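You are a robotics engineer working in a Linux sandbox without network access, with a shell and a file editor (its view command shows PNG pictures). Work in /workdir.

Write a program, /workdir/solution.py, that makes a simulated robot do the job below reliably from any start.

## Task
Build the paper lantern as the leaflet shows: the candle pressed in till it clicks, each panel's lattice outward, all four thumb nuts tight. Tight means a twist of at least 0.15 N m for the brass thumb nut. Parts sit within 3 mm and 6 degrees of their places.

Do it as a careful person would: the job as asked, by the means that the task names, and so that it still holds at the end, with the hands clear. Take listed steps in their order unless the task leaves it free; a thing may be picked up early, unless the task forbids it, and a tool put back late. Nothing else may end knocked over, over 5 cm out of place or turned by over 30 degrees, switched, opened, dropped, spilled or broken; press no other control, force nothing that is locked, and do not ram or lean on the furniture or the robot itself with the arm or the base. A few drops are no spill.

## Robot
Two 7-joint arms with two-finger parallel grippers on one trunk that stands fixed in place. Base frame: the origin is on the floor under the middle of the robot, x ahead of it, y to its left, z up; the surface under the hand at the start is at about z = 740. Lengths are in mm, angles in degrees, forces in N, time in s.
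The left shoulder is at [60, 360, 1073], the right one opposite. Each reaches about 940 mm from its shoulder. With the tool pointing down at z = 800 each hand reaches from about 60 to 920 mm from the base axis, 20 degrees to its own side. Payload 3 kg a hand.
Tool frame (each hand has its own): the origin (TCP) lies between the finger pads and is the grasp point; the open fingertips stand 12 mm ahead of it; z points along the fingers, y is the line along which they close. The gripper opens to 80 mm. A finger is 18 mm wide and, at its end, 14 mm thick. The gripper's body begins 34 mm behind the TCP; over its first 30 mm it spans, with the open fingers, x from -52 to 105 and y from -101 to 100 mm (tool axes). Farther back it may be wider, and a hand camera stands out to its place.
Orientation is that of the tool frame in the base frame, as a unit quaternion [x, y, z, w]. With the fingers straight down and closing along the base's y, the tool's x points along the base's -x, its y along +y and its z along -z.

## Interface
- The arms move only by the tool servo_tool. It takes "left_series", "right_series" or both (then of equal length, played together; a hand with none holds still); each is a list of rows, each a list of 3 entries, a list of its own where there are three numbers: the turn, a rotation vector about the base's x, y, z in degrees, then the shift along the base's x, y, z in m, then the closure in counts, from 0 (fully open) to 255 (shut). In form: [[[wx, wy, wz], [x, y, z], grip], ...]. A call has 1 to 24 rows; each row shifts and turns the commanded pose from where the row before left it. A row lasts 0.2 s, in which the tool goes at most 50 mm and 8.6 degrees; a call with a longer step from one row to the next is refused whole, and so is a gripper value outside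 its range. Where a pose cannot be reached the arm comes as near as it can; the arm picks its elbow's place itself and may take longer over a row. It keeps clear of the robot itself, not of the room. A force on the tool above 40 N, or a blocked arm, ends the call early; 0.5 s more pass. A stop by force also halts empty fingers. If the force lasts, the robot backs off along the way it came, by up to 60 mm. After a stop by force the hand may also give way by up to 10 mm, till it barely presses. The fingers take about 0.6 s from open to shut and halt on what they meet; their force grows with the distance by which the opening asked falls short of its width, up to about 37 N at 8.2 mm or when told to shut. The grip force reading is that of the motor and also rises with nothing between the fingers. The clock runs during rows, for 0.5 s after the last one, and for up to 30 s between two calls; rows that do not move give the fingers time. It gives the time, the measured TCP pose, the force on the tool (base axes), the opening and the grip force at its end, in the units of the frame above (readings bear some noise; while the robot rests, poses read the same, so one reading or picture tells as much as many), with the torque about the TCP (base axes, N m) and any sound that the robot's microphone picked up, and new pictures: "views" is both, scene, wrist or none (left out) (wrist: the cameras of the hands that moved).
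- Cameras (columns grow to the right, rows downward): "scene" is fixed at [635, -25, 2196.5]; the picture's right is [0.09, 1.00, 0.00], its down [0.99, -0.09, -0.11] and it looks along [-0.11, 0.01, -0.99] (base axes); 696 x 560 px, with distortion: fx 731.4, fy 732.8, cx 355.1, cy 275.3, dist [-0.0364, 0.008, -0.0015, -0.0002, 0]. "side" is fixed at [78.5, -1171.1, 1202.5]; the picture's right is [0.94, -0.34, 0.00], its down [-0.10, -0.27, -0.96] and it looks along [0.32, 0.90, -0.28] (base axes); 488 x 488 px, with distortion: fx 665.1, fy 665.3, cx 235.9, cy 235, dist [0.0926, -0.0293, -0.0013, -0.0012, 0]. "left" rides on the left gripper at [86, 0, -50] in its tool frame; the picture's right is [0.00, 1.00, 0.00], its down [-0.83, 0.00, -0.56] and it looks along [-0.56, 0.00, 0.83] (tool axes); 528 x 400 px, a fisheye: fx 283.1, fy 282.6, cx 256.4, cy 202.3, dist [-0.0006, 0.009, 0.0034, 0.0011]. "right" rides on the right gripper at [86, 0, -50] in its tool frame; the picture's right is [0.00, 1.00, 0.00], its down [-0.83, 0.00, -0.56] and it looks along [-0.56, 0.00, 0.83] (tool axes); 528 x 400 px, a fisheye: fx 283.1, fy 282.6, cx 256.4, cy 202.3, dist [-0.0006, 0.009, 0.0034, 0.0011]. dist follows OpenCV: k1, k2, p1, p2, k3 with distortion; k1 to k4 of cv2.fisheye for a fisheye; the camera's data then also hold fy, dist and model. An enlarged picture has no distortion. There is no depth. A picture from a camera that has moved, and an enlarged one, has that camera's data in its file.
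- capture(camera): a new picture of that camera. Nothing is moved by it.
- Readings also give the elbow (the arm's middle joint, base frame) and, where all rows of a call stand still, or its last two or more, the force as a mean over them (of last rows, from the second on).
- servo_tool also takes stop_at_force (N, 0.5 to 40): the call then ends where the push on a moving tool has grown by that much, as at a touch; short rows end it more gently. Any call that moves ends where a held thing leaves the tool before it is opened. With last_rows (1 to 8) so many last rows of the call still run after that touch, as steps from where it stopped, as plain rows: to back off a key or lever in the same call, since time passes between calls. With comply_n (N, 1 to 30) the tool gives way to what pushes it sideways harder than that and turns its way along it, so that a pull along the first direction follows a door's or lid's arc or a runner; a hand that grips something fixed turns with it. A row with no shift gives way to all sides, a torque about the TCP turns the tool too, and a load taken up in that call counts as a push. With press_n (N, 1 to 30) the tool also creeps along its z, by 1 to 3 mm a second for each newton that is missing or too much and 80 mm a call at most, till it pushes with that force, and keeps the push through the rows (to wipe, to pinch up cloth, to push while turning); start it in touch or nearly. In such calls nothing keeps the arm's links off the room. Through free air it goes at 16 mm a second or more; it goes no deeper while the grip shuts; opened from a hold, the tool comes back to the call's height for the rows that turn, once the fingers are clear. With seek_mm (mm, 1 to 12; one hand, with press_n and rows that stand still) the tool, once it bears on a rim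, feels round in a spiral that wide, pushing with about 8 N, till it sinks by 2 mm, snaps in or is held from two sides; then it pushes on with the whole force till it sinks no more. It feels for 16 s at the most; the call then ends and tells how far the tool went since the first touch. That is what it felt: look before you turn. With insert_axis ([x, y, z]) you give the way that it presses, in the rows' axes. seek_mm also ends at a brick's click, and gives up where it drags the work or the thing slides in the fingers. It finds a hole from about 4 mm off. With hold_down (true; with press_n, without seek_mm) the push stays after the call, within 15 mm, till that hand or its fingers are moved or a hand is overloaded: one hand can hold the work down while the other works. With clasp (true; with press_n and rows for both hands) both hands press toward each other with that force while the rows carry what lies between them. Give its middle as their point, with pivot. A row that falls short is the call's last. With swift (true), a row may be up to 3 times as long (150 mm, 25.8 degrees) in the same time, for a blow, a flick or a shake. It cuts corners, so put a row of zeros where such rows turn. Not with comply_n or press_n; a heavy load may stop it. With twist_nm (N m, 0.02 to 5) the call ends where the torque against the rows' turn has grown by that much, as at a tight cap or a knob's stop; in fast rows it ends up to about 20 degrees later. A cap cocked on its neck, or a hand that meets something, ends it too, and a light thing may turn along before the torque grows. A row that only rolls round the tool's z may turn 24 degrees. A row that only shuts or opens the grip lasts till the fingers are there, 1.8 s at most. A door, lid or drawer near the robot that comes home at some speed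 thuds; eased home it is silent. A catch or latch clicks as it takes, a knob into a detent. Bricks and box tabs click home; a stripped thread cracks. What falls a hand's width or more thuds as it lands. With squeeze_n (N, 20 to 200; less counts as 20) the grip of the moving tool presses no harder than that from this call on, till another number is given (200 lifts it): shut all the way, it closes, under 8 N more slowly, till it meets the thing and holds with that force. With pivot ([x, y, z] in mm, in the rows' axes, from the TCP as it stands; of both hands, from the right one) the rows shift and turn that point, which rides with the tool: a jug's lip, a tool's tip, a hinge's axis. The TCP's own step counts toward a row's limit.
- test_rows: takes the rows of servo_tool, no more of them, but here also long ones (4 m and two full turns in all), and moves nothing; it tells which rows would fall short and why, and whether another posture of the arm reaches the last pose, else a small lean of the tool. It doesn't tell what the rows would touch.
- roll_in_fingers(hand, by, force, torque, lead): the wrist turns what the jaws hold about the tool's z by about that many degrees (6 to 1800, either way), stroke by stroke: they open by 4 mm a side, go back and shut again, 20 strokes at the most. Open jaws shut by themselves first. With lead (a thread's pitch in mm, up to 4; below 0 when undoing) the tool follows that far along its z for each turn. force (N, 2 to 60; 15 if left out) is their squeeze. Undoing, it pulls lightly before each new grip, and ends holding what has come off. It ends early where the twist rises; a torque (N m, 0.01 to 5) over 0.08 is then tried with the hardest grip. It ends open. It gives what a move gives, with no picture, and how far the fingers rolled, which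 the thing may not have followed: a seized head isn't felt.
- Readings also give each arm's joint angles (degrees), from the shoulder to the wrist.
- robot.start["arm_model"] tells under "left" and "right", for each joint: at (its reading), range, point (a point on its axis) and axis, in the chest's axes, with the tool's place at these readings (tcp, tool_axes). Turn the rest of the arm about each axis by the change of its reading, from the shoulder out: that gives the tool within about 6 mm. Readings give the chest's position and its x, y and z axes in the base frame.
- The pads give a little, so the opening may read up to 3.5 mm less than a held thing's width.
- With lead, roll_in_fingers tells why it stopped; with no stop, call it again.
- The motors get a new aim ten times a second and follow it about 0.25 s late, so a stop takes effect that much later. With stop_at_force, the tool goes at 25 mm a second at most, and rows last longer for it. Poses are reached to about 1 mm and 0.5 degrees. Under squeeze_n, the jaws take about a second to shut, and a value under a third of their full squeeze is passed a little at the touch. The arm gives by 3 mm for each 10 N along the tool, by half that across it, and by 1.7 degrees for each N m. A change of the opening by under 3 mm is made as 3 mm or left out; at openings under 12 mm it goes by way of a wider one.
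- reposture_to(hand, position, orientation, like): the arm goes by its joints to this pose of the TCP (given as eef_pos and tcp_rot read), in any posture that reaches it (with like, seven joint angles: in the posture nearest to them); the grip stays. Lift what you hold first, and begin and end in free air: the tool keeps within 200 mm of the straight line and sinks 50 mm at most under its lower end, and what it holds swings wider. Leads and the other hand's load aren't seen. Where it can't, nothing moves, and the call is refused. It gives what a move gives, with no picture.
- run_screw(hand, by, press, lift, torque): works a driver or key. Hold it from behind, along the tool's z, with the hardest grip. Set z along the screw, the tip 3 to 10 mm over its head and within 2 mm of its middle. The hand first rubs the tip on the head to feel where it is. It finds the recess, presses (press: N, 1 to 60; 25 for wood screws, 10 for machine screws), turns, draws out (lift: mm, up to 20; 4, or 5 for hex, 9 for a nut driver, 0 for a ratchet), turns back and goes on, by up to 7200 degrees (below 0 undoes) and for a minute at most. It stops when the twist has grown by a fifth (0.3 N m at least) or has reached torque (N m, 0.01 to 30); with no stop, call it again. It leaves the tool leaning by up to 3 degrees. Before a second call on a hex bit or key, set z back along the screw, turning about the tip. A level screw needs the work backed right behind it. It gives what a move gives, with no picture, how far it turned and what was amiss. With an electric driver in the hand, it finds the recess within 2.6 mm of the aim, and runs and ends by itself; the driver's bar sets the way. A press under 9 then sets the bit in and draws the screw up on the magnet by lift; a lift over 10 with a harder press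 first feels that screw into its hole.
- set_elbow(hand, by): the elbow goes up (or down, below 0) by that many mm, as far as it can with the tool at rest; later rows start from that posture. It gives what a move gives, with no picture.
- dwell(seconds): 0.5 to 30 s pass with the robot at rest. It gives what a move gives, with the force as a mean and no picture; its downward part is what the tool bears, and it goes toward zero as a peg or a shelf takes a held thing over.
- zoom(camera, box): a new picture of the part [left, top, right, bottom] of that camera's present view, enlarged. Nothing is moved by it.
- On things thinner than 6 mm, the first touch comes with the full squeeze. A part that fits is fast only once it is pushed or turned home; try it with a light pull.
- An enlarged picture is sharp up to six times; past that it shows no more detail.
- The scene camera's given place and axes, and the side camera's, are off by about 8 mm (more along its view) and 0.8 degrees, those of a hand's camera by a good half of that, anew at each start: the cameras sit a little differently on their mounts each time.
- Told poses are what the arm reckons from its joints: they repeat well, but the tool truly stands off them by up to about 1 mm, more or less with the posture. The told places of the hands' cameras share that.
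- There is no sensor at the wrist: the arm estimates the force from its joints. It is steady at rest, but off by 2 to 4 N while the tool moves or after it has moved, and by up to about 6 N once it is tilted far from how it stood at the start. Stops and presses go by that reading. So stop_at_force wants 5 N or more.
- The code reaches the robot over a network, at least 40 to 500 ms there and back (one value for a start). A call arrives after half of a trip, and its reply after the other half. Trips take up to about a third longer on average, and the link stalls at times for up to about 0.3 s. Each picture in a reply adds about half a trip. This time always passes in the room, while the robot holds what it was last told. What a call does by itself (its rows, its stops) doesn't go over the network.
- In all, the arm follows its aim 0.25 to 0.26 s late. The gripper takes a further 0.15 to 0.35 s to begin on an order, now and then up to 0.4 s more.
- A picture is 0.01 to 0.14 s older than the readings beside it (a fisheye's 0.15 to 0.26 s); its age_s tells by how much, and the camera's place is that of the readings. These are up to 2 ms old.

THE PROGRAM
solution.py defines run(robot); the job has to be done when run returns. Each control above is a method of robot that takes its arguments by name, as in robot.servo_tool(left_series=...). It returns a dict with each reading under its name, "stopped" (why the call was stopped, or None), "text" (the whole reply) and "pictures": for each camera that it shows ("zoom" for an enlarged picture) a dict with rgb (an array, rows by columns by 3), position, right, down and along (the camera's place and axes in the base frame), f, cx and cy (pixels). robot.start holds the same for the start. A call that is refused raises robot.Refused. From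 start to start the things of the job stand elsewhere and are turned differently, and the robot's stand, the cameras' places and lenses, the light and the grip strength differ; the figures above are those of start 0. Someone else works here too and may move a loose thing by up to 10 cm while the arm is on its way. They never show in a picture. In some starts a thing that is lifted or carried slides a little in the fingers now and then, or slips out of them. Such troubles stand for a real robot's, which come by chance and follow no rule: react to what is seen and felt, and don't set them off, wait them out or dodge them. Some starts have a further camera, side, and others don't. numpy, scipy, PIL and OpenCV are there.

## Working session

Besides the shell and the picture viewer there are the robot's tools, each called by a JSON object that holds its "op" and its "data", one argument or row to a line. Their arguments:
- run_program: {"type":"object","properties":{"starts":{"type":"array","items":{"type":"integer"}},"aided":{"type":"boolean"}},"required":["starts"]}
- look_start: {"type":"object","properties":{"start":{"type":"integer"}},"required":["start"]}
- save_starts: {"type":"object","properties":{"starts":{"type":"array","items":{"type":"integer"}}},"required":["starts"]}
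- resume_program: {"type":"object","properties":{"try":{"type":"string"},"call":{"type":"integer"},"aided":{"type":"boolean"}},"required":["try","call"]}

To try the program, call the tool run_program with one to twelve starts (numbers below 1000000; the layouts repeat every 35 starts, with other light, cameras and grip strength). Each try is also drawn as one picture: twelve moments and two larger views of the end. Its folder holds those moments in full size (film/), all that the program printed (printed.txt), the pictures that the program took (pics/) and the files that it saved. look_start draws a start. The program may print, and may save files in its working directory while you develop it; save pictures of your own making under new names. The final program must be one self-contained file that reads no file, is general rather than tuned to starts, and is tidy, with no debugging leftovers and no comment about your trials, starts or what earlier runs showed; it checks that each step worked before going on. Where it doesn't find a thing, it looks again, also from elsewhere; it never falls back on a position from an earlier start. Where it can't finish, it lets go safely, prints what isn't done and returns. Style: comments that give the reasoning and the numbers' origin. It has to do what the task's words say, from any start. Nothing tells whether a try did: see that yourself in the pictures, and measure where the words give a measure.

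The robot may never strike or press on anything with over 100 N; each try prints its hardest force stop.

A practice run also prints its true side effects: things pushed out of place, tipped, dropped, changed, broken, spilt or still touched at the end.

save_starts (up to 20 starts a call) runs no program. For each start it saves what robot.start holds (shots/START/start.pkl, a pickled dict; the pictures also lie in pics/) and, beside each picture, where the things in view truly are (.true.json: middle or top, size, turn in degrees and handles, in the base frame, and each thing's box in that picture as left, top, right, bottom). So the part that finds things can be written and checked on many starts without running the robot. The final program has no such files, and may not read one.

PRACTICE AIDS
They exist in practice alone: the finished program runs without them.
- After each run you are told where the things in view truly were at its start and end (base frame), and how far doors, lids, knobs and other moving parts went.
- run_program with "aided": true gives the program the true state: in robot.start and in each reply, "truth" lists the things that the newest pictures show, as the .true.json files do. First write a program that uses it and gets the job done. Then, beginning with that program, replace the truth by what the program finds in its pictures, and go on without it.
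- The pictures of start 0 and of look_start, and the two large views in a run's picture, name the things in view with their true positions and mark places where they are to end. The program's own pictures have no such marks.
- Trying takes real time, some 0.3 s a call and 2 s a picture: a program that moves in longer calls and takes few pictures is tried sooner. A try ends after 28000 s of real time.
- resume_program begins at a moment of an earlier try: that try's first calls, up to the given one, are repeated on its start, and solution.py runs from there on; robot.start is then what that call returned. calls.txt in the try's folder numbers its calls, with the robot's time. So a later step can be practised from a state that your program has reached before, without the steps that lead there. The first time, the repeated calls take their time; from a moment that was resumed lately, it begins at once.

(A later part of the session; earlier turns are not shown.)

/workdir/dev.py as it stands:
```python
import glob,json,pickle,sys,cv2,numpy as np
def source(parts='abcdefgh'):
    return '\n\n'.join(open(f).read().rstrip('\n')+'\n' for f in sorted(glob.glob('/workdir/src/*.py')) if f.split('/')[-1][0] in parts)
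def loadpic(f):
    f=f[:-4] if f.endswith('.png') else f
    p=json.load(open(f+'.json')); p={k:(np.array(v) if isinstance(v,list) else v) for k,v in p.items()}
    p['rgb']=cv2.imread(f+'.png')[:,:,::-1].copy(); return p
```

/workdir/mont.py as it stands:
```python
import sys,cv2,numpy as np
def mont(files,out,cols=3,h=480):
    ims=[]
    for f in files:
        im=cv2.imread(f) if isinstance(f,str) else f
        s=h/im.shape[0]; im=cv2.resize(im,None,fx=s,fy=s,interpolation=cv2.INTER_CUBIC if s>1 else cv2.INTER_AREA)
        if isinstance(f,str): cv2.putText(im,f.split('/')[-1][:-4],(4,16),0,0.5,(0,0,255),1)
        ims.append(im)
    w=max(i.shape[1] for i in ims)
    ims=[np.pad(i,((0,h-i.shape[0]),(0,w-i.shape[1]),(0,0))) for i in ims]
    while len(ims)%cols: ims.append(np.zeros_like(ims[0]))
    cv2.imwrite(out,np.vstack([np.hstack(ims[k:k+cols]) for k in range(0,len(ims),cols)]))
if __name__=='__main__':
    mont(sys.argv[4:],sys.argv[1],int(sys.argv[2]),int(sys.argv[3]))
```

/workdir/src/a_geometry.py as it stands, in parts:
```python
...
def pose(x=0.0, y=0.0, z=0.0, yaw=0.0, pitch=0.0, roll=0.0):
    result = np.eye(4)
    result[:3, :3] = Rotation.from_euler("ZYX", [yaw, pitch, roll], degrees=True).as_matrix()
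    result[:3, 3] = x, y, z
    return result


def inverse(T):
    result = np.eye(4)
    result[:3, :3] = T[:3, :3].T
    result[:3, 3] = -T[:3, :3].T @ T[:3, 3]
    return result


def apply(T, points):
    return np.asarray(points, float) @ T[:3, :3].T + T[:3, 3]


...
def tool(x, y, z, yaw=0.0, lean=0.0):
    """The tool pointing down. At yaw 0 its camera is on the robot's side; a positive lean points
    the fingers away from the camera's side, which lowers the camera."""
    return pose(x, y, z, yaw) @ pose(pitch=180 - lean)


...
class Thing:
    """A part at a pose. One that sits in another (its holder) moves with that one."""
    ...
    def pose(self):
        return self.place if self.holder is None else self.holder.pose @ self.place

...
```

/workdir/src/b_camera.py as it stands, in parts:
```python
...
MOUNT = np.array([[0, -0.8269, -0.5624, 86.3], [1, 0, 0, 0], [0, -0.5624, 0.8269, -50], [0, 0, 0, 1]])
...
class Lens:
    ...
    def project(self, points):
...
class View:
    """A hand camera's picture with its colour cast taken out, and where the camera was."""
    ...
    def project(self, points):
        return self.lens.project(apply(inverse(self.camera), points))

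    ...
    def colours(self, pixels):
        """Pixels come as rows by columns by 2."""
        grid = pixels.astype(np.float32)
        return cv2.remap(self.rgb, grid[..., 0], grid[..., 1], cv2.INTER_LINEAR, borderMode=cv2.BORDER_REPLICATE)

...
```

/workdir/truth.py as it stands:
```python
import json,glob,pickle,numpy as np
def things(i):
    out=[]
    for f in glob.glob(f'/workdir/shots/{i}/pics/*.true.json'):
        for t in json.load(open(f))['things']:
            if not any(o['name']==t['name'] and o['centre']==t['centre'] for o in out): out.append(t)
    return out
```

```bash
cd /workdir; cut -c1-230 runs/022_start0/log.txt | head -150
```

```text
   0      0 > survey 
  10     20   search post stand(679.8 -186.8 740.0|15.0 0.0 0.0) 0.72
  10     20   search panel stand(698.1 213.0 740.0|-98.3 0.0 0.0) 0.57
  10     20   search base(500.9 -69.6 740.0|-3.3 0.0 0.0) 0.79
  10     20   > calibrate  left
  20     48     fit 5 base:0.98 | base(1.6 2.4 0.0|1.3 0.0 0.0) camera(0.9 -1.2 0.1|0.1 0.1 -0.2) 
  22     56   > calibrate  right
  32     76     fit 5 base:0.97 | base(-0.0 -0.4 0.0|-0.2 0.0 0.0) camera(0.5 2.1 6.5|0.0 -0.1 0.2) 
  32     76   fit 4 post stand:0.98 post:0.92 post:0.86 post:0.86 post:0.90 | post stand(-0.1 1.2 0.3|1.0 0.0 0.0) post(0.8 0.6 0.3|1.0 -0.0 -0.4) post(0.9 1.8 0.3|2.0 -0.0 -0.2) post(-0.1 1.9 0.3|2.9 -0.1 -0.3) 
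  32     76   fit 4 panel stand:0.97 panel:0.53 panel:0.62 panel:0.66 panel:0.73 | panel stand(-1.2 3.9 -0.2|-1.4 0.0 0.0) panel(-2.5 4.1 -0.2|-0.8 0.0 1.3) panel(-1.7 4.1 -0.2|-2.2 0.0 -1.2) panel(-0.7 4.0 -0.2|-2.3 0.0 2.6) 
  32     76   search frame(439.8 353.8 740.0|-1.7 0.0 0.0) 0.71
  32     76   fit 4 frame:0.81 | frame(-1.2 -0.3 -0.5|-0.3 0.0 0.0) 
  32     76   search candle(436.6 -432.8 758.0|38.3 90.0 0.0) 0.75
  32     76   fit 4 candle:0.90 | candle(-1.5 1.4 2.6|-0.0 0.0 0.8) 
  32     76   search nut(751.7 5.4 740.0|0.0 0.0 0.0) 0.76
  32     76   fit 4 nut:1.00 | nut(-0.7 -0.5 -1.1|-4.8 0.0 0.0) 
  32     76   search nut(696.4 -45.8 740.0|0.0 0.0 0.0) 0.76
  32     76   fit 4 nut:1.00 | nut(-0.7 -0.3 -0.8|-5.1 0.0 0.0) 
  32     76   search nut(669.6 -338.1 740.0|0.0 0.0 0.0) 0.74
  32     76   fit 4 nut:0.96 | nut(-0.2 0.6 -0.1|-7.4 0.0 0.0) 
  32     76   search nut(543.6 -183.5 740.0|0.0 0.0 0.0) 0.71
  32     76   fit 4 nut:0.98 | nut(-0.4 0.5 0.1|-6.3 0.0 0.0) 
  32     76 > place_base 
  32     76   choose_work_spot   => (470.0 -15.0 740.0|-42.4 0.0 0.0)
  35     95   plan     => left base(502.5 -67.7 740.0|-2.2 0.0 0.0) grip(0.0 0.0 45.0|150.0 0.0 180.0)c0.0 seat(470.0 -15.0 740.0|-42.4 0.0 0.0)
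  38    102   fit 1 base:0.96 | base(0.0 0.5 0.1|0.2 0.0 0.0) 
  38    102   > grasp  left base(502.5 -67.2 740.1|-2.1 0.0 0.0) grip(0.0 0.0 45.0|150.0 0.0 180.0)c0.0
  40    107     steer 2 miss [ 0.15  0.52 -0.63] lag [-0.65 -0.7   0.43] q7 -20.5 12 stretch 531
  41    109     touch stopped in row 5 (left hand): the force on the tool changed by as much as was asked; the commanded pose now li
  41    109     !! grasp the fingers met something on their way to the base
  41    109 > recover 
  42    111 > place_base 
  42    111   choose_work_spot   => (480.0 -10.0 740.0|-41.4 0.0 0.0)
  43    111   plan     => left base(502.5 -67.2 740.1|-2.1 0.0 0.0) grip(0.0 0.0 45.0|150.0 0.0 180.0)c0.0 seat(480.0 -10.0 740.0|-41.4 0.0 0.0)
  46    115   fit 1 base:0.04 | base(-3.2 -3.5 -0.0|-0.9 0.0 0.0) f46_0
  46    115   > find_again  left base(502.5 -67.2 740.1|-2.1 0.0 0.0)
  48    118     search base(549.3 -30.3 740.1|-0.4 0.0 0.0) 0.75
  48    118     fit 1 base:0.92 | base(-1.2 0.5 -0.3|-1.6 0.0 0.0) 
  49    118   plan     => left base(548.1 -29.8 739.7|-2.0 0.0 0.0) grip(0.0 0.0 45.0|135.0 0.0 180.0)c0.0 seat(480.0 -10.0 740.0|-41.4 0.0 0.0)
  52    123   fit 1 base:0.95 | base(0.9 0.1 0.1|-0.0 0.0 0.0) 
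  52    123   > grasp  left base(549.0 -29.7 740.1|-2.0 0.0 0.0) grip(0.0 0.0 45.0|135.0 0.0 180.0)c0.0
  53    127     steer 1 miss [ 0.23 -0.12  0.63] lag [-0.6  -0.48  0.74] q7 -39.1 -8 stretch 540
  55    131     shut 42.4 36.8
  56    133   > put  left base(548.9 -29.7 764.2|-2.0 -0.0 0.1) seat(480.0 -10.0 740.0|-41.4 0.0 0.0)
  58    136     steer 1 miss [-0.02  0.46  0.17] lag [ 0.07 -0.19  0.94] q7 -75.5 -45 stretch 475
  59    138     touch stopped in row 6 (left hand): the force on the tool changed by as much as was asked; the commanded pose now li
  59    138     sink_to left (480.0 -9.7 781.6|93.6 0.0 180.0) 6 => 3.93
  59    138   put => (480.0 -9.7 785.6|93.6 0.0 180.0)
  59    138   > release  left base(480.8 -9.2 739.9|-41.3 0.0 0.0) seat(480.0 -10.0 740.0|-41.4 0.0 0.0)
  62    143   fit 1 base:0.92 | base(-0.2 0.5 -0.3|0.0 0.0 0.0) 
  62    143   > calibrate  left
  72    161     fit 5 base:0.94 | base(-0.2 0.1 0.0|0.1 0.0 0.0) camera(0.2 -0.5 -0.0|-0.1 -0.0 -0.1) 
  74    170   > calibrate  right
  84    189     fit 5 base:0.89 | base(1.0 -1.1 0.0|-0.2 0.0 0.0) camera(-0.7 1.5 -0.1|0.0 0.1 0.3) 
  84    189 > fit_candle 
  84    189   > look_over  right candle(437.8 -430.1 759.5|37.5 90.0 0.0)  
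  87    198     fit 1 candle:0.94 | candle(0.7 0.9 -0.2|-0.0 0.0 0.3) 
  87    198     wick_turn  candle(437.1 -429.5 757.4|37.2 90.0 0.0)  => 0
  87    198   look_over => 0
  88    198   plan     => right candle(437.1 -429.5 757.4|37.2 90.0 0.0) grip(-1.0 0.0 35.0|180.0 45.0 180.0)c0.0 seat(480.1 -10.8 772.2|63.5 0.0 0.0)
  91    205   fit 1 candle:0.96 | candle(0.3 -0.3 1.0|0.0 0.0 -0.1) 
  91    205   > grasp  right candle(438.1 -429.2 757.7|37.2 90.0 0.0) grip(-1.0 0.0 35.0|180.0 45.0 180.0)c0.0
  94    210     steer 3 miss [ 0.51 -0.28  0.84] lag [-2.02 -3.49  0.88] q7 4.7 -44 stretch 461
  96    213     shut 35.8 22.0
  97    215   > put  right candle(438.2 -429.9 782.5|21.6 90.0 -15.9) seat(480.1 -10.8 772.2|63.5 0.0 0.0)
  99    220     fit 1 candle:0.58 base:0.86 | base(-0.5 0.8 -0.5|0.1 0.0 0.0) candle(-0.5 0.1 0.2|0.0 -0.6 -0.3) f99_1
  99    220     line_up  right candle(480.9 -8.2 792.9|63.3 -0.5 -0.3) seat(480.2 -9.9 771.7|63.6 0.0 0.0) => True True
 101    223     steer 2 miss [-0.08  0.32 -0.16] lag [-1.8  -2.62  0.84] q7 64.2 -24 stretch 372
 102    225     touch stopped in row 6 (right hand): the force on the tool changed by as much as was asked; the commanded pose now l
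 102    225     sink_to right (480.1 -10.8 802.8|-116.7 44.4 179.6) 6 => 5.85
 103    227     touch stopped in row 2 (right hand): the force on the tool changed by as much as was asked; the commanded pose now l
 103    227     sink_to right (480.1 -10.8 802.8|-116.7 44.4 179.6) 10 => 5.85
 103    227   put => (480.1 -10.8 806.8|-116.7 44.4 179.6)
 103    227   > release  right candle(480.5 -10.1 773.6|63.3 -0.2 -0.5) seat(480.2 -9.9 771.7|63.6 0.0 0.0)
 105    230   > press_candle  right candle(480.2 -9.9 771.7|63.6 0.0 0.0)
 108    237     fit 1 candle:0.98 base:0.76 | base(-0.1 -2.5 1.1|0.1 0.0 0.0) candle(-1.0 0.3 1.1|0.1 0.8 0.1) 
 109    239     steer 1 miss [-0.68  0.45 -0.55] lag [ 0.34  0.06 -0.06] q7 35.1 0 stretch 459
 110    241     STOP stopped in row 5 (right hand): the force on the tool changed by as much as was asked; the commanded pose now lies on the row's line, as far along as the tool got heard snap
 110    241     sink_to right (479.9 -10.0 824.5|-140.2 0.0 -180.0) 12 => 14.95
 111    243 > fit_post 
 112    243   plan     => right post(642.7 -164.9 768.3|17.3 -0.1 -0.4) grip(0.0 0.0 122.0|180.0 0.0 180.0)c0.0 seat(484.0 -96.4 771.1|48.7 0.0 0.0)
 115    250   fit 1 post:0.97 post stand:0.97 post:0.98 post:0.94 post:1.00 | post stand(0.5 0.5 -0.6|-0.2 0.0 0.0) post(0.5 0.4 -0.6|-0.4 -0.0 0.1) post(0.6 0.0 -0.6|-1.9 0.2 -0.0) post(0.7 0.4 -0.6|-0.0 0.2 0.0) 
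 115    250   groove_turn  post(643.0 -164.2 767.4|16.0 0.3 -0.2)  => 0.00
 115    250   > grasp  right post(643.0 -164.2 767.4|16.0 0.3 -0.2) grip(0.0 0.0 122.0|180.0 0.0 180.0)c0.0
 116    252     steer 1 miss [-0.48  0.37 -0.23] lag [-0.16 -0.14 -0.9 ] q7 30.8 3 stretch 531
 118    256     shut 20.0 37.0
 119    257   > put  right post(644.0 -164.7 791.9|16.0 0.2 -0.3) seat(484.0 -96.4 771.1|48.7 0.0 0.0)
 121    261     fit 1 post:0.97 base:0.91 candle:0.97 | base(-0.0 2.1 -3.3|-0.0 0.0 0.0) post(-0.1 0.1 1.1|0.0 0.3 -0.1) 
 121    261     line_up  right post(482.9 -95.9 796.4|48.6 0.3 0.0) seat(485.4 -94.8 767.8|48.7 0.0 0.0) => True True
 122    262     steer 1 miss [ 0.2  -0.04 -0.28] lag [ 0.6   0.35 -0.6 ] q7 15.5 -17 stretch 414
 123    264     touch stopped in row 6 (right hand): the force on the tool changed by as much as was asked; the commanded pose now l
 123    264     sink_to right (484.9 -95.9 884.8|-131.4 0.3 179.9) 6 => 6.16
 124    266     touch stopped in row 2 (right hand): the force on the tool changed by as much as was asked; the commanded pose now l
 124    266     sink_to right (484.9 -95.9 884.8|-131.4 0.3 179.9) 10 => 6.16
 124    266   put => (484.9 -95.9 888.8|-131.4 0.3 179.9)
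 124    266   > release  right post(486.2 -94.6 769.9|48.6 0.0 0.2) seat(485.4 -94.8 767.8|48.7 0.0 0.0)
 127    269   fit 1 post:1.00 base:0.77 candle:0.80 | base(0.1 -1.8 -0.2|-0.1 0.0 0.0) post(-1.4 0.9 -0.2|-0.5 0.4 -0.1) 
 127    269   groove_turn  post(485.0 -95.2 769.8|48.2 0.4 -0.1)  => 0.00
 127    269   confirm  right post(485.0 -95.2 769.8|48.2 0.4 -0.1) seat(484.0 -96.2 769.8|48.5 0.0 0.0) => None
 127    269 > fit_post 
 128    269   plan     => right post(700.9 -147.6 767.4|17.9 0.1 -0.3) grip(0.0 0.0 122.0|-90.0 0.0 180.0)c0.0 seat(563.5 -6.3 769.8|138.5 0.0 0.0)
 131    275   fit 1 post:0.92 post stand:1.00 post:0.90 | post stand(0.1 0.3 -0.4|0.1 0.0 0.0) post(0.2 0.2 -0.4|0.1 -0.0 0.0) post(-0.1 0.1 -0.4|0.7 -0.4 -0.3) post(-0.3 0.4 -0.4|-2.0 -0.2 -0.2) 
 131    275   groove_turn  post(700.5 -147.3 767.6|15.9 -0.1 -0.4)  => -180.00
 132    275   plan     => right post(700.5 -147.3 767.6|-164.1 0.1 0.4) grip(0.0 0.0 122.0|90.0 0.0 180.0)c0.0 seat(473.6 73.2 769.8|-131.5 0.0 0.0)
 133    277   > grasp  right post(700.5 -147.3 767.6|-164.1 0.1 0.4) grip(0.0 0.0 122.0|90.0 0.0 180.0)c0.0
 134    279     steer 1 miss [-0.5  -0.14 -0.58] lag [ 0.07  0.48 -0.21] q7 -57.2 -87 stretch 589
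 136    282     shut 20.0 37.1
 137    284   > put  right post(699.9 -146.8 792.5|-164.2 0.1 0.1) seat(473.6 73.2 769.8|-131.5 0.0 0.0)
 139    287     fit 1 post:1.00 base:0.85 candle:1.00 | base(0.8 0.4 1.6|0.1 0.0 0.0) post(-0.2 1.3 0.4|-0.1 0.3 0.6) 
 139    287     line_up  right post(473.6 72.4 793.7|-131.6 0.2 0.3) seat(474.4 72.9 771.3|-131.4 0.0 0.0) => True True
 140    289     steer 1 miss [-0.17  0.19 -0.83] lag [-0.28  0.73 -0.27] q7 -56.5 -92 stretch 516
 141    291     touch stopped in row 6 (right hand): the force on the tool changed by as much as was asked; the commanded pose now l
 141    291     sink_to right (474.7 73.1 889.0|-41.3 0.6 179.7) 6 => 2.41
 141    291   put => (474.7 73.1 893.0|-41.3 0.6 179.7)
 141    291   > release  right post(474.7 73.1 769.8|-131.6 0.2 -0.2) seat(474.4 72.9 771.3|-131.4 0.0 0.0)
 144    295   fit 1 post:0.98 base:1.00 | base(-0.9 0.9 -1.5|0.1 0.0 0.0) post(-0.7 -1.5 -1.5|-0.6 0.1 0.4) 
 144    295   groove_turn  post(474.1 73.9 768.5|-132.0 0.1 0.4)  => 0.00
 144    295   confirm  right post(474.1 73.9 768.5|-132.0 0.1 0.4) seat(474.1 74.1 768.5|-131.3 0.0 0.0) => None
 144    295 > fit_post 
 145    295   plan     => right post(717.4 -205.7 767.6|15.8 -0.3 -0.5) grip(0.0 0.0 122.0|180.0 0.0 180.0)c0.0 seat(394.9 -16.0 768.5|-41.3 0.0 0.0)
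 148    302   fit 1 post:0.99 post stand:1.00 post:1.00 | post stand(-0.3 0.1 0.5|-0.0 0.0 0.0) post(-0.7 0.2 0.5|0.2 0.5 0.0) post(-0.1 0.4 0.5|-0.3 0.5 0.3) 
 148    302   groove_turn  post(717.2 -205.3 768.5|15.5 0.2 -0.2)  => 90.00
 149    302   plan     => right post(717.2 -205.3 768.5|105.5 0.2 0.2) grip(0.0 0.0 122.0|90.0 0.0 180.0)c0.0 seat(564.2 -5.1 768.5|138.7 0.0 0.0)
 150    304   > grasp  right post(717.2 -205.3 768.5|105.5 0.2 0.2) grip(0.0 0.0 122.0|90.0 0.0 180.0)c0.0
 153    308     steer 3 miss [-0.19 -0.52  0.42] lag [-0.88 -0.71  0.2 ] q7 22.5 -2 stretch 590
 155    311     shut 20.0 36.6
 156    313   > put  right post(717.0 -205.4 792.9|105.6 0.2 0.4) seat(564.2 -5.1 768.5|138.7 0.0 0.0)
 158    316     fit 1 post:0.98 base:0.95 post:0.83 candle:0.12 | base(-0.1 0.4 1.1|-0.1 0.0 0.0) post(-0.0 -0.5 -0.3|0.2 0.2 0.4) 
 158    316     line_up  right post(563.9 -3.0 791.7|138.9 -0.1 0.5) seat(564.4 -4.9 769.6|138.6 0.0 0.0) => True True
 164    324     steer 6 miss [ 0.37 -0.51 -0.35] lag [ 0.36 -1.24 -0.57] q7 16.3 -13 stretch 528
 165    326     touch stopped in row 6 (right hand): the force on the tool changed by as much as was asked; the commanded pose now l
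 165    326     sink_to right (563.6 -6.4 888.1|-131.6 0.4 179.8) 6 => 4.24
 165    326   put => (563.6 -6.4 892.1|-131.6 0.4 179.8)
 165    326   > release  right post(565.2 -5.0 769.9|138.8 -0.2 0.1) seat(564.4 -4.9 769.6|138.6 0.0 0.0)
 168    329   fit 1 post:0.98 base:1.00 | base(-0.0 -0.4 -0.0|0.0 0.0 0.0) post(1.2 0.5 -0.0|0.2 0.1 0.4) 
 168    329   groove_turn  post(564.5 -4.7 770.0|138.7 0.1 0.4)  => 0.00
 168    329   confirm  right post(564.5 -4.7 770.0|138.7 0.1 0.4) seat(564.2 -5.2 770.0|138.6 0.0 0.0) => None
 168    329 > fit_post 
 169    329   plan     => right post(658.9 -222.0 768.5|15.9 0.4 -0.3) grip(0.0 0.0 122.0|-90.0 0.0 180.0)c0.0 seat(394.8 -15.8 770.0|-41.4 0.0 0.0)
 172    334   fit 1 post:0.98 post stand:0.98 | post stand(0.1 0.6 -0.6|0.0 0.0 0.0) post(0.3 0.9 -0.6|-0.0 -0.5 -0.2) 
 172    334   groove_turn  post(658.9 -221.0 767.4|15.9 -0.1 -0.5)  => -90.00
 173    334   plan     => right post(658.9 -221.0 767.4|-74.1 -0.5 0.1) grip(0.0 0.0 122.0|-90.0 0.0 180.0)c0.0 seat(394.8 -15.8 770.0|-41.4 0.0 0.0)
 176    340   fit 1 post:0.99 post stand:0.98 | post stand(-0.2 -0.4 -0.3|0.0 0.0 0.0) post(0.5 0.1 -0.3|0.0 0.3 -0.6) 
 176    340   groove_turn  post(659.1 -221.5 767.7|-74.1 -0.2 -0.5)  => 0.00
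 176    340   > grasp  right post(659.1 -221.5 767.7|-74.1 -0.2 -0.5) grip(0.0 0.0 122.0|-90.0 0.0 180.0)c0.0
 179    345     steer 3 miss [0.01 0.07 0.25] lag [0.73 0.12 0.1 ] q7 25.3 -3 stretch 533
 181    348     shut 20.0 36.9
 182    350   > put  right post(659.0 -221.9 792.4|-74.3 -0.3 -0.4) seat(394.8 -15.8 770.0|-41.4 0.0 0.0)
 184    354     fit 1 post:0.99 base:0.92 post:0.93 post:0.38 post:0.35 candle:0.86 | base(1.6 0.2 -0.9|0.1 0.0 0.0) post(0.0 0.2 0.6|0.0 -0.2 -0.2) 
 184    354     line_up  right post(393.2 -14.6 794.8|-41.8 0.1 -0.3) seat(396.2 -16.8 769.0|-41.3 0.0 0.0) => True True
```

```bash
cd /workdir; cut -c1-210 runs/022_start0/log.txt | sed -n 158,235p; ls runs/022_start0/*.jpg; sed -n 41,46p runs/022_start0/calls.txt | cut -c1-200
```

```text
 194    367   confirm  right post(395.3 -16.7 769.5|-42.0 -0.2 -0.5) seat(395.2 -17.1 769.5|-41.5 0.0 0.0) => None
 194    367 > fit_panel 
 197    376   fit 1 panel stand:0.93 panel:0.92 panel:0.89 panel:0.81 panel:0.84 | panel stand(-1.1 0.7 -0.3|-0.0 0.0 0.0) panel(-1.4 0.8 -0.4|-0.6 -0.0 0.9) panel(-1.3 0.8 -0.3|0.9 0.0 -0.5) panel(-1.3 0.7 -0.
 197    376   lattice_turn  panel(644.2 224.9 747.7|-99.7 0.0 2.2)  => 0
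 197    376   lattice_turn  panel(683.7 218.1 747.7|-99.7 0.0 -1.7)  => 0
 197    376   lattice_turn  panel(723.0 211.3 747.7|-99.7 -0.0 2.0)  => 0
 197    376   lattice_turn  panel(762.5 204.5 747.7|-99.6 0.0 -1.8)  => 0
 198    376   plan     => left panel(644.2 224.9 747.7|-99.7 0.0 2.2) grip(0.0 0.0 122.0|180.0 0.0 180.0)c0.0 seat(435.0 27.9 769.5|-131.5 0.0 0.0)
 201    385   fit 1 panel:0.86 panel stand:1.00 panel:0.95 panel:0.81 | panel stand(-0.5 -0.6 -0.4|-0.0 0.0 0.0) panel(0.1 -0.9 -0.3|-0.1 -0.0 -0.4) panel(-0.2 -0.6 -0.4|-0.1 0.0 -0.3) panel(-0.3 -0.6 -0.3|0.2 
 201    385   > grasp  left panel(643.3 224.9 747.6|-99.8 0.0 1.8) grip(0.0 0.0 122.0|180.0 0.0 180.0)c0.0
 202    387     steer 1 miss [0.09 0.33 0.17] lag [2.01 1.7  2.08] q7 -107.4 -87 stretch 502
 204    391     shut 4.5 36.7
 205    392   > put  left panel(643.9 224.9 771.8|-99.9 0.2 1.9) seat(435.0 27.9 769.5|-131.5 0.0 0.0)
 208    396     fit 2 panel:0.77 | panel(0.4 0.2 -0.1|0.0 0.0 -0.1) 
 210    399     fit 1 panel:1.00 base:0.74 post:1.00 post:0.62 post:0.90 post:0.86 candle:1.00 | base(-2.0 0.8 0.8|0.3 0.0 0.0) post(-1.6 0.5 0.9|-1.0 0.4 -0.1) post(-1.8 -2.2 0.9|0.6 -0.1 -0.6) 
 210    399     line_up  left panel(433.1 26.5 926.1|-131.5 0.3 -0.0) seat(433.8 29.6 770.3|-131.2 0.0 0.0) => True True
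 213    404     steer 3 miss [-0.28 -0.13  0.3 ] lag [1.67 2.14 2.38] q7 -80.7 -90 stretch 451
 214    405     sink_to left (434.8 30.4 1026.6|48.6 0.0 179.9) 6 => 0.59
 215    405     fit 1 panel:0.94 base:0.76 post:1.00 post:0.44 post:0.98 post:0.90 candle:1.00 | base(0.1 -0.2 -0.1|0.0 0.0 0.0) post(0.1 -0.2 -0.1|-0.0 -0.1 -0.0) post(0.0 0.0 -0.1|0.1 -0.0 -0.0) 
 215    405     line_up  left panel(434.7 31.0 905.3|-131.5 0.3 -0.0) seat(433.7 29.4 770.2|-131.2 0.0 0.0) => True True
 217    408     steer 2 miss [-0.28 -0.14  0.56] lag [1.73 2.03 2.22] q7 -82.7 -90 stretch 442
 219    416     touch stopped in row 4 (left hand): the force on the tool changed by as much as was asked; the commanded pose now li
 219    416     sink_to left (434.8 30.4 888.5|48.6 0.0 179.9) 6 => 3.42
 219    416   put => (434.8 30.4 892.5|48.6 0.0 179.9)
 219    416   > release  left panel(435.6 30.1 769.6|-131.5 0.2 0.0) seat(433.7 29.4 770.2|-131.2 0.0 0.0)
 222    419   fit 1 panel:1.00 base:0.51 post:0.92 post:0.98 post:0.82 candle:0.91 | base(0.2 0.1 0.1|0.0 0.0 0.0) panel(-0.1 0.2 0.1|0.0 0.0 0.2) 
 222    419   confirm  left panel(435.4 30.2 770.1|-131.4 0.0 0.2) seat(433.9 29.3 770.1|-131.1 0.0 0.0) => None
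 222    419 > fit_panel 
 223    419   plan     => left panel(762.0 205.1 747.6|-99.6 0.0 -1.8) grip(15.0 0.0 122.0|-0.0 8.0 180.0)c1.6 seat(518.6 35.1 770.1|138.9 0.0 0.0)
 227    431   fit 1 panel:0.99 panel stand:1.00 panel:0.83 panel:0.90 | panel stand(0.3 -0.2 0.4|-0.1 0.0 0.0) panel(0.3 -0.3 0.4|-0.1 0.0 0.4) panel(0.5 -0.2 0.4|-0.2 -0.0 0.4) panel(0.4 -0.5 0.4|-0.2 0.0 0.0)
 227    431   > grasp  left panel(761.5 204.8 748.4|-99.8 0.0 -1.8) grip(15.0 0.0 122.0|-0.0 8.0 180.0)c1.6
 230    436     steer 3 miss [-0.1  -0.19  0.4 ] lag [0.95 0.21 0.09] q7 71.8 94 stretch 646
 232    439     shut 4.5 36.9
 233    440   > put  left panel(761.3 206.0 772.8|-100.1 0.1 -2.0) seat(518.6 35.1 770.1|138.9 0.0 0.0)
 236    446     fit 2 panel:1.00 | panel(1.2 -0.3 -0.3|-0.0 -0.3 0.1) 
 238    449     fit 1 panel:0.90 base:0.50 post:0.91 post:0.96 post:0.90 panel:1.00 candle:0.98 | base(-1.4 -0.3 1.3|-0.1 0.0 0.0) post(1.3 -0.2 1.3|-0.9 0.2 -0.2) post(0.2 -0.5 1.3|-1.2 -0.1 0.3) 
 238    449     line_up  left panel(517.4 35.6 929.3|138.8 -0.2 -0.1) seat(517.4 35.7 771.3|138.8 0.0 0.0) => True True
 242    455     steer 4 miss [ 0.23 -0.08 -0.34] lag [ 0.92  0.09 -0.26] q7 -20.3 -6 stretch 463
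 243    457     sink_to left (507.1 46.3 1027.9|138.7 8.3 179.9) 6 => -0.36
 244    457     fit 1 panel:0.98 base:0.58 post:1.00 post:0.96 post:0.88 panel:1.00 candle:0.98 | base(0.1 0.2 0.4|0.0 0.0 0.0) post(-0.2 -0.2 0.4|-0.0 0.1 -0.0) post(-0.3 0.7 0.4|0.4 0.1 0.3) 
 244    457     line_up  left panel(518.1 37.4 905.5|138.8 -0.2 -0.1) seat(517.5 35.9 771.7|138.8 0.0 0.0) => True True
 249    463     steer 5 miss [-0.02  0.19  0.47] lag [0.46 0.13 0.23] q7 -19.2 -6 stretch 455
 250    465     touch stopped in row 3 (left hand): the force on the tool changed by as much as was asked; the commanded pose now li
 250    465     sink_to left (507.2 46.4 890.2|138.7 8.3 179.9) 6 => 132.26
 252    466     fit 1 panel:0.95 base:0.49 post:0.99 post:0.92 post:0.90 panel:1.00 candle:0.98 | base(0.1 -0.3 0.2|-0.0 0.0 0.0) post(-0.4 0.3 0.2|0.6 0.2 0.0) post(0.4 0.5 0.2|-0.2 -0.0 0.2) 
 252    466     line_up  left panel(517.6 36.8 930.1|138.8 -0.2 -0.1) seat(517.4 35.5 771.9|138.8 0.0 0.0) => True True
 258    474     steer 6 miss [0.1  0.24 0.42] lag [ 0.06 -0.27  0.06] q7 -20.9 -6 stretch 462
 259    476     sink_to left (507.0 46.1 1028.5|138.7 8.3 179.9) 6 => -0.07
 260    476     fit 1 panel:1.00 base:0.54 post:0.99 post:0.93 post:0.88 panel:1.00 candle:0.98 | base(0.1 -0.1 0.3|0.0 0.0 0.0) post(-0.2 0.1 0.3|0.0 0.1 -0.0) post(0.3 0.3 0.3|-0.6 -0.0 0.1) 
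 260    476     line_up  left panel(518.2 36.7 906.7|138.3 0.1 0.3) seat(517.3 35.4 772.3|138.8 0.0 0.0) => True True
 266    484     steer 6 miss [ 0.2  -0.41 -0.44] lag [ 0.13 -0.71 -0.76] q7 -20.0 -6 stretch 454
 267    485     touch stopped in row 3 (left hand): the force on the tool changed by as much as was asked; the commanded pose now li
 267    485     sink_to left (506.9 46.0 890.8|138.7 8.3 179.9) 6 => 131.79
 269    487     fit 1 panel:0.90 base:0.58 post:0.97 post:0.93 post:0.89 panel:1.00 candle:1.00 | base(0.1 0.4 -0.4|-0.0 0.0 0.0) post(-0.6 -0.2 -0.4|-2.0 -0.7 0.1) post(-0.5 0.2 -0.4|0.4 0.0 0.1) 
 269    487     line_up  left panel(517.3 36.5 931.1|138.3 0.1 0.3) seat(517.7 35.5 771.9|138.8 0.0 0.0) => True True
 273    492     steer 4 miss [ 0.11  0.01 -0.26] lag [-0.07 -0.02 -0.34] q7 -19.9 -6 stretch 463
 274    494     sink_to left (507.2 46.2 1028.4|138.7 8.3 179.9) 6 => -0.11
 275    494     fit 1 panel:1.00 base:0.58 post:0.99 post:0.93 post:0.92 panel:1.00 candle:0.98 | base(-0.4 0.3 0.5|-0.0 0.0 0.0) post(0.7 -0.3 0.5|1.3 -0.1 -0.1) post(-0.4 -0.3 0.5|0.8 0.1 0.2) 
 275    494     line_up  left panel(518.4 37.4 906.6|138.8 -0.2 -0.1) seat(517.6 36.0 772.4|138.8 0.0 0.0) => True True
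 276    496     steer 1 miss [-0.06  0.24  1.26] lag [-0.12  0.03  0.1 ] q7 -17.9 -6 stretch 454
 277    497     touch stopped in row 3 (left hand): the force on the tool changed by as much as was asked; the commanded pose now li
 277    497     sink_to left (506.8 46.7 890.9|138.7 8.3 179.9) 6 => 131.28
 279    499     fit 1 panel:0.96 base:0.61 post:0.95 post:0.90 post:0.90 panel:1.00 candle:0.95 | base(-0.7 0.2 1.3|0.2 0.0 0.0) post(0.8 -0.1 1.3|0.7 -0.1 -0.0) post(0.1 -0.8 1.3|2.0 -0.0 0.4) 
 279    499     line_up  left panel(517.7 37.1 931.1|138.8 -0.2 -0.1) seat(517.0 36.8 773.7|139.0 0.0 0.0) => True True
 280    501     steer 1 miss [-0.14  0.06  0.81] lag [0.16 0.55 0.03] q7 -19.8 -6 stretch 463
 281    503     sink_to left (507.5 46.1 1030.2|138.7 8.3 179.9) 6 => 1.02
 282    503     fit 1 panel:0.96 base:0.59 post:0.95 post:0.87 post:0.93 panel:1.00 candle:0.93 | base(-0.1 -0.1 -0.2|0.0 0.0 0.0) post(-0.0 0.1 -0.2|0.0 -0.2 0.0) post(0.3 0.4 -0.2|-3.1 -0.1 -0.1) 
 282    503     line_up  left panel(519.8 36.2 909.1|138.8 0.4 0.0) seat(516.9 36.7 773.5|139.0 0.0 0.0) => True True
 286    508     steer 4 miss [-0.21 -0.13 -0.43] lag [-0.09  0.25 -0.66] q7 -18.6 -6 stretch 454
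 287    510     touch stopped in row 3 (left hand): the force on the tool changed by as much as was asked; the commanded pose now li
 287    510     sink_to left (507.8 45.7 892.0|138.7 8.3 179.9) 6 => 130.59
 289    512     fit 1 panel:0.94 base:0.65 post:0.97 post:0.82 post:0.91 panel:1.00 candle:0.98 | base(1.2 -0.5 -1.5|-0.0 0.0 0.0) post(-0.9 0.1 -1.5|-0.2 0.4 0.0) post(0.1 1.1 -1.5|0.2 -0.0 -0.2) 
 289    512     line_up  left panel(518.7 36.6 932.5|138.8 0.4 0.0) seat(517.5 35.5 772.0|139.0 0.0 0.0) => True True
 290    514     steer 1 miss [-0.04  0.    0.74] lag [ 0.01  0.19 -0.18] q7 -18.7 -6 stretch 463
 291    515     sink_to left (506.9 45.0 1028.5|138.7 8.3 179.9) 6 => -0.19
 292    515     fit 1 panel:0.97 base:0.57 post:0.99 post:0.95 post:0.92 panel:1.00 candle:0.98 | base(0.1 0.1 -0.3|0.0 0.0 0.0) post(-0.1 -0.0 -0.3|-0.5 -0.2 0.0) post(-0.3 -0.2 -0.3|0.6 0.1 0.2) 
 292    515     line_up  left panel(518.6 36.7 906.2|138.8 -0.3 -0.1) seat(517.6 35.5 771.7|139.0 0.0 0.0) => True True
 295    520     steer 3 miss [0.06 0.27 0.15] lag [ 0.01 -0.39  0.14] q7 -16.2 -6 stretch 455
runs/022_start0/f46_0.jpg
runs/022_start0/f99_1.jpg
41 108.6 s servo_tool
42 110.6 s servo_tool
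43 111.6 s test_rows
44 112.5 s servo_tool
45 114.9 s servo_tool
46 115.2 s zoom
```

```bash
cd /workdir; ls runs/022_start0/pics | grep -E '^(20[6-9]|21[0-5]|23[4-9]|24[0-4]).*png'; cd runs/022_start0/pics; python3 ../../../mont.py ../../../view/m.png 4 480 $(ls | grep -E '^(20[6-9]|215|23[4-9]|24[0-4]).*png')
```

```text
208_zoom.png
235_zoom.png
242_zoom.png
243_zoom.png
```

View /workdir/view/m.png

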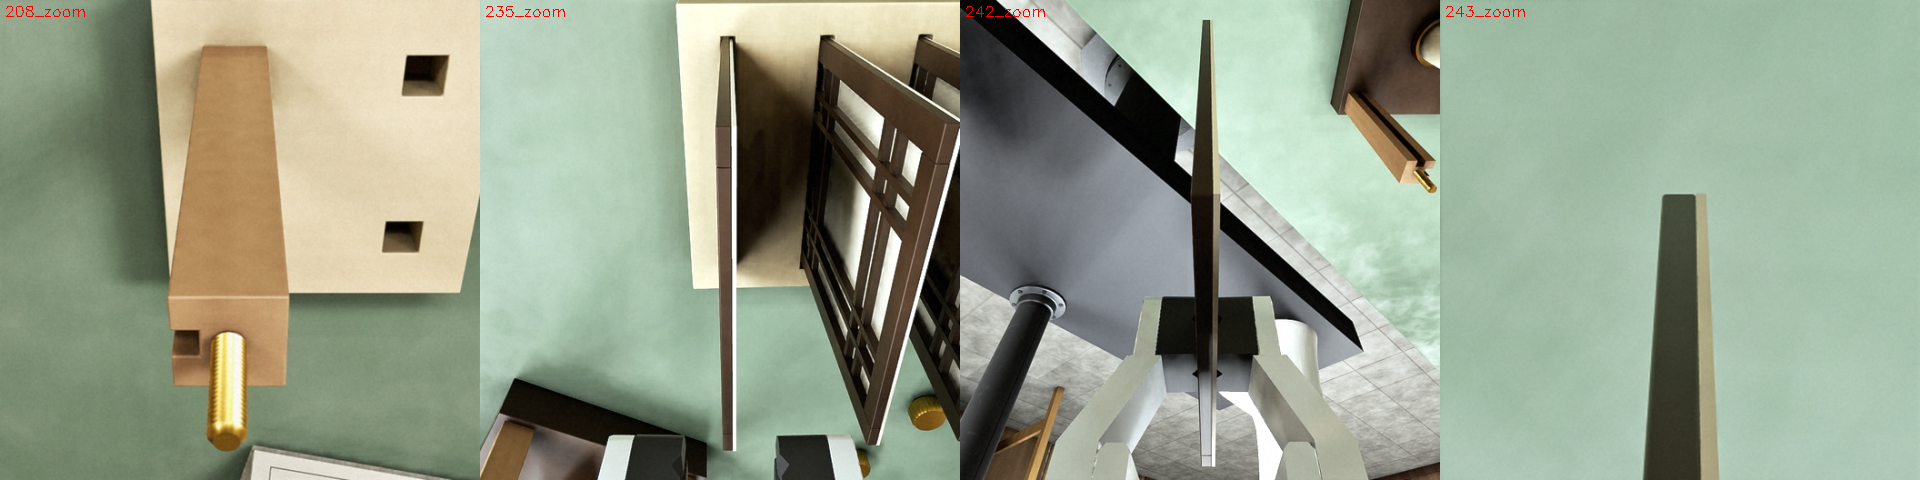

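```bash
cd /workdir/runs/022_start0/pics; ls | grep png | tail -22 | tr '\n' ' '; python3 ../../../mont.py ../../../view/m.png 4 480 $(ls | grep png | tail -19 | head -8)
```

```text
231_zoom.png 235_zoom.png 242_zoom.png 243_zoom.png 245_zoom.png 250_zoom.png 258_zoom.png 264_zoom.png 272_zoom.png 273_zoom.png 275_zoom.png 282_zoom.png 290_zoom.png 298_zoom.png 308_zoom.png 314_zoom.png 318_zoom.png 321_zoom.png 329_zoom.png 332_zoom.png 338_zoom.png 347_zoom.png 
```

View /workdir/view/m.png

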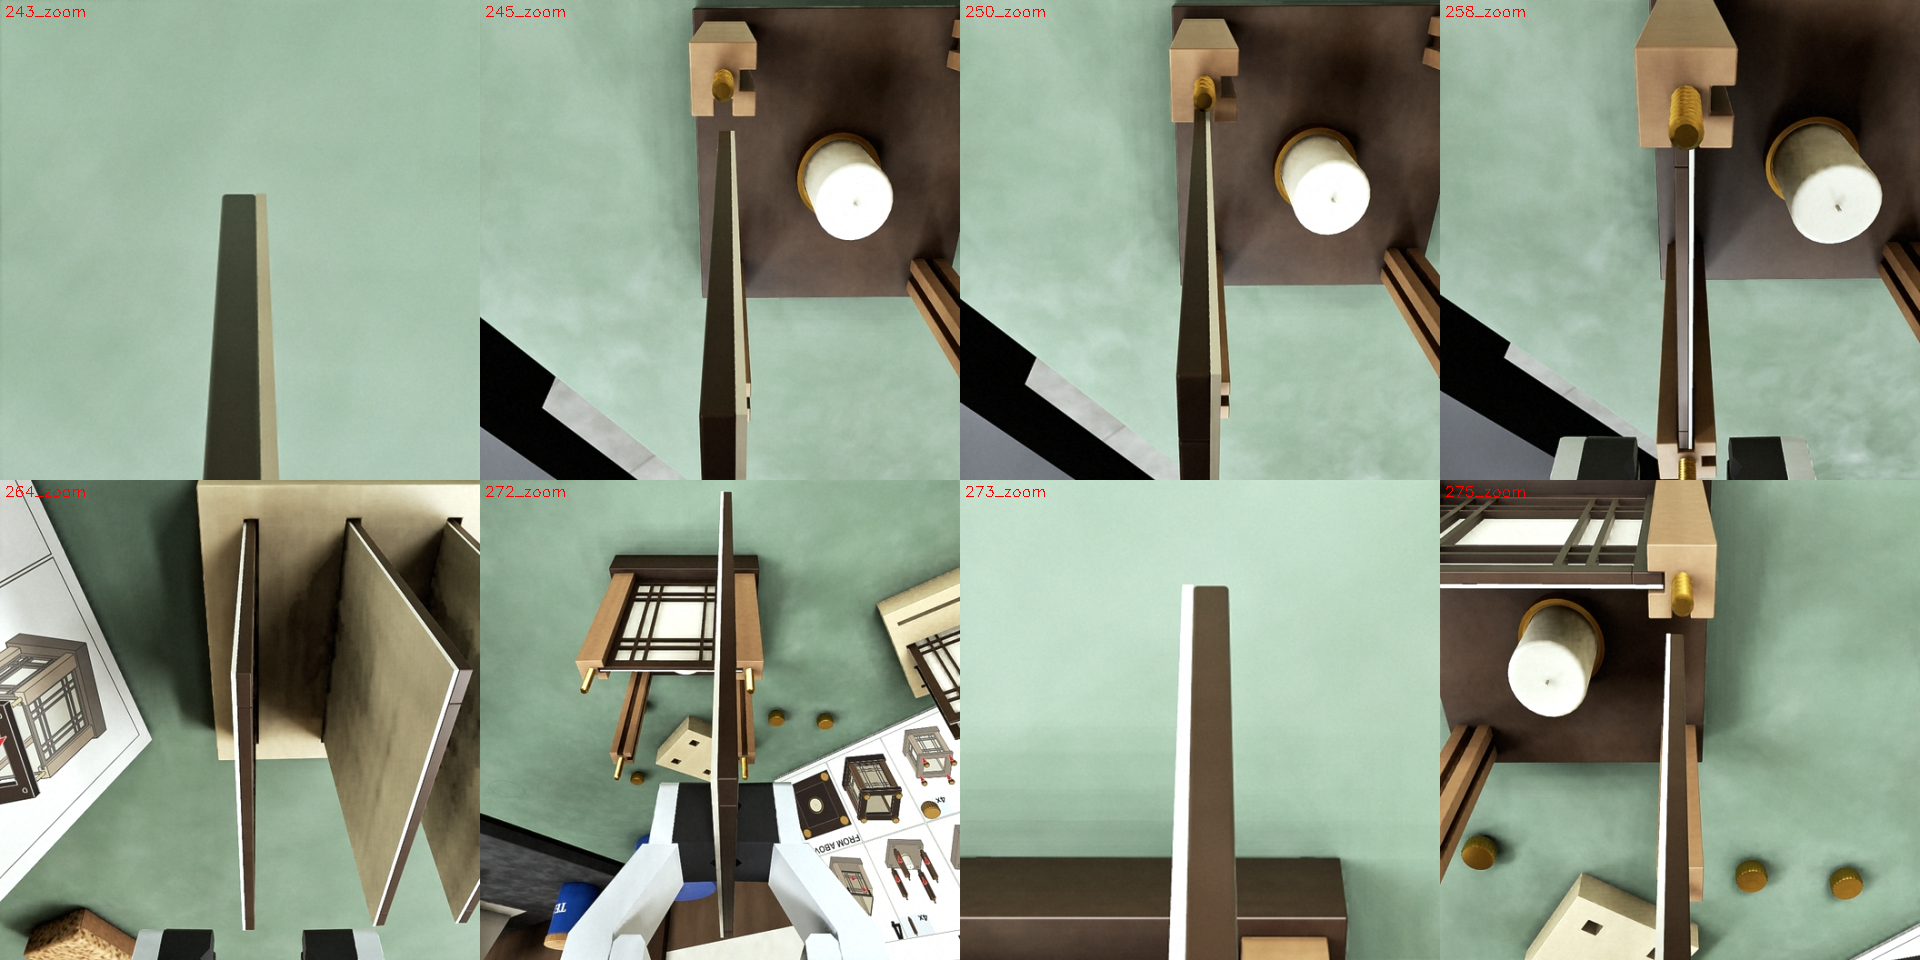

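```bash
cd /workdir/runs/022_start0/pics; python3 ../../../mont.py ../../../view/m.png 3 660 282_zoom.png 298_zoom.png 347_zoom.png; ls ../film
```

```text
00_0s.png
01_33s.png
02_60s.png
03_93s.png
04_121s.png
05_154s.png
06_199s.png
07_250s.png
08_311s.png
09_367s.png
10_454s.png
11_544s.png
```

View /workdir/view/m.png

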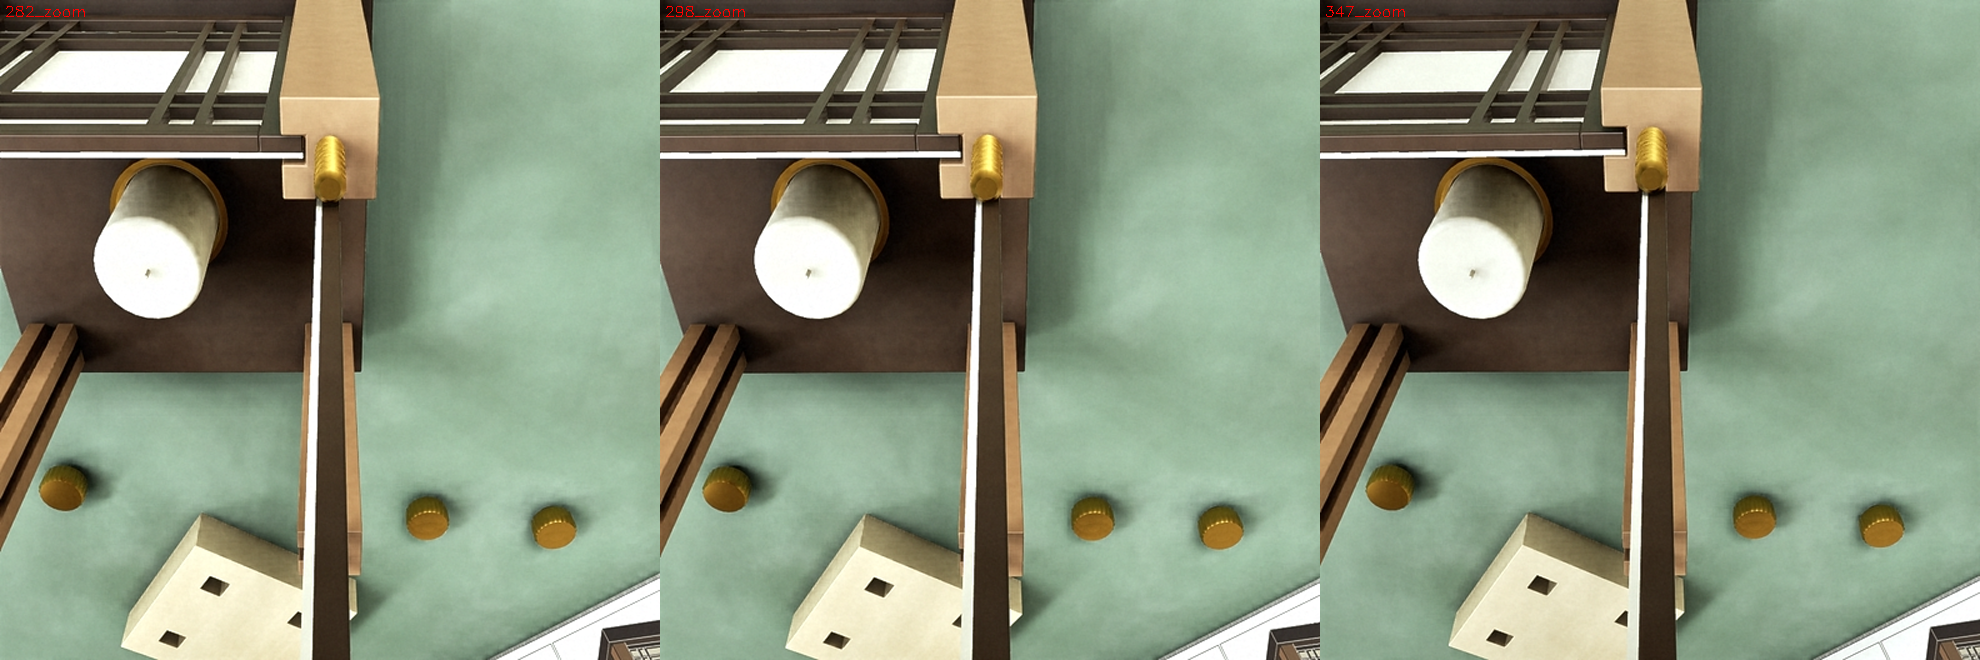

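```bash
cd /workdir; grep -E "end (panel|base|post)|mount" runs/022_start0/log.txt | cut -c1-120; python3 - <<'E'
from tw import *
np.set_printoptions(precision=2,suppress=True)
M=Thing('camera',MOUNT@pose(1.1,-1.7,0.1,0,0.1,-0.3),solids=[])
out=[]
for n in (273,275,290,308,318,329,338):
    p=loadpic(f'runs/022_start0/pics/{n}_zoom'); v=View(p,M,np.ones(3),[])
    # rectify onto plane z=122 of the (unleaned) panel frame
    P0=v.tool@inverse(tool(15,0,122,180,8))
    x,y=np.meshgrid(np.arange(75,35,-.1),np.arange(-10,10,.1),indexing='ij')
    im=np.clip(v.colours(v.project(apply(P0,np.stack([x,y,0*x],-1)))),0,255).astype(np.uint8)[:,:,::-1].copy()
    im[205,::3]=(0,0,255); out.append(im)
cv2.imwrite('view/m.png',np.hstack(out))
E
```

```text
 314    543 end post stand(679.3 -184.5 739.7|15.9 0.0 0.0)
 314    543 end post(393.2 -14.9 773.0|-42.5 0.1 -0.7)
 314    543 end post(563.1 -2.7 773.0|139.1 0.6 0.1)
 314    543 end post(474.8 74.9 773.0|-132.1 -0.1 1.2)
 314    543 end post(484.8 -92.5 773.0|48.9 0.4 -0.1)
 314    543 end panel stand(702.3 214.9 740.4|-99.9 0.0 0.0)
 314    543 end panel(433.6 31.1 773.0|-131.0 0.0 0.2)
 314    543 end panel(682.8 218.2 748.4|-99.8 0.0 -1.7)
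 314    543 end panel(722.2 211.3 748.4|-99.8 -0.0 2.2)
 314    543 end panel(517.9 38.8 931.7|138.5 0.3 0.1)
 314    543 end base(477.5 -8.9 743.0|-40.7 0.0 0.0)
 314    543 mount (-0.3 3.6 6.3|0.0 -0.0 0.5)
 314    543 mount (1.1 -1.7 0.1|0.1 0.0 -0.3)
```

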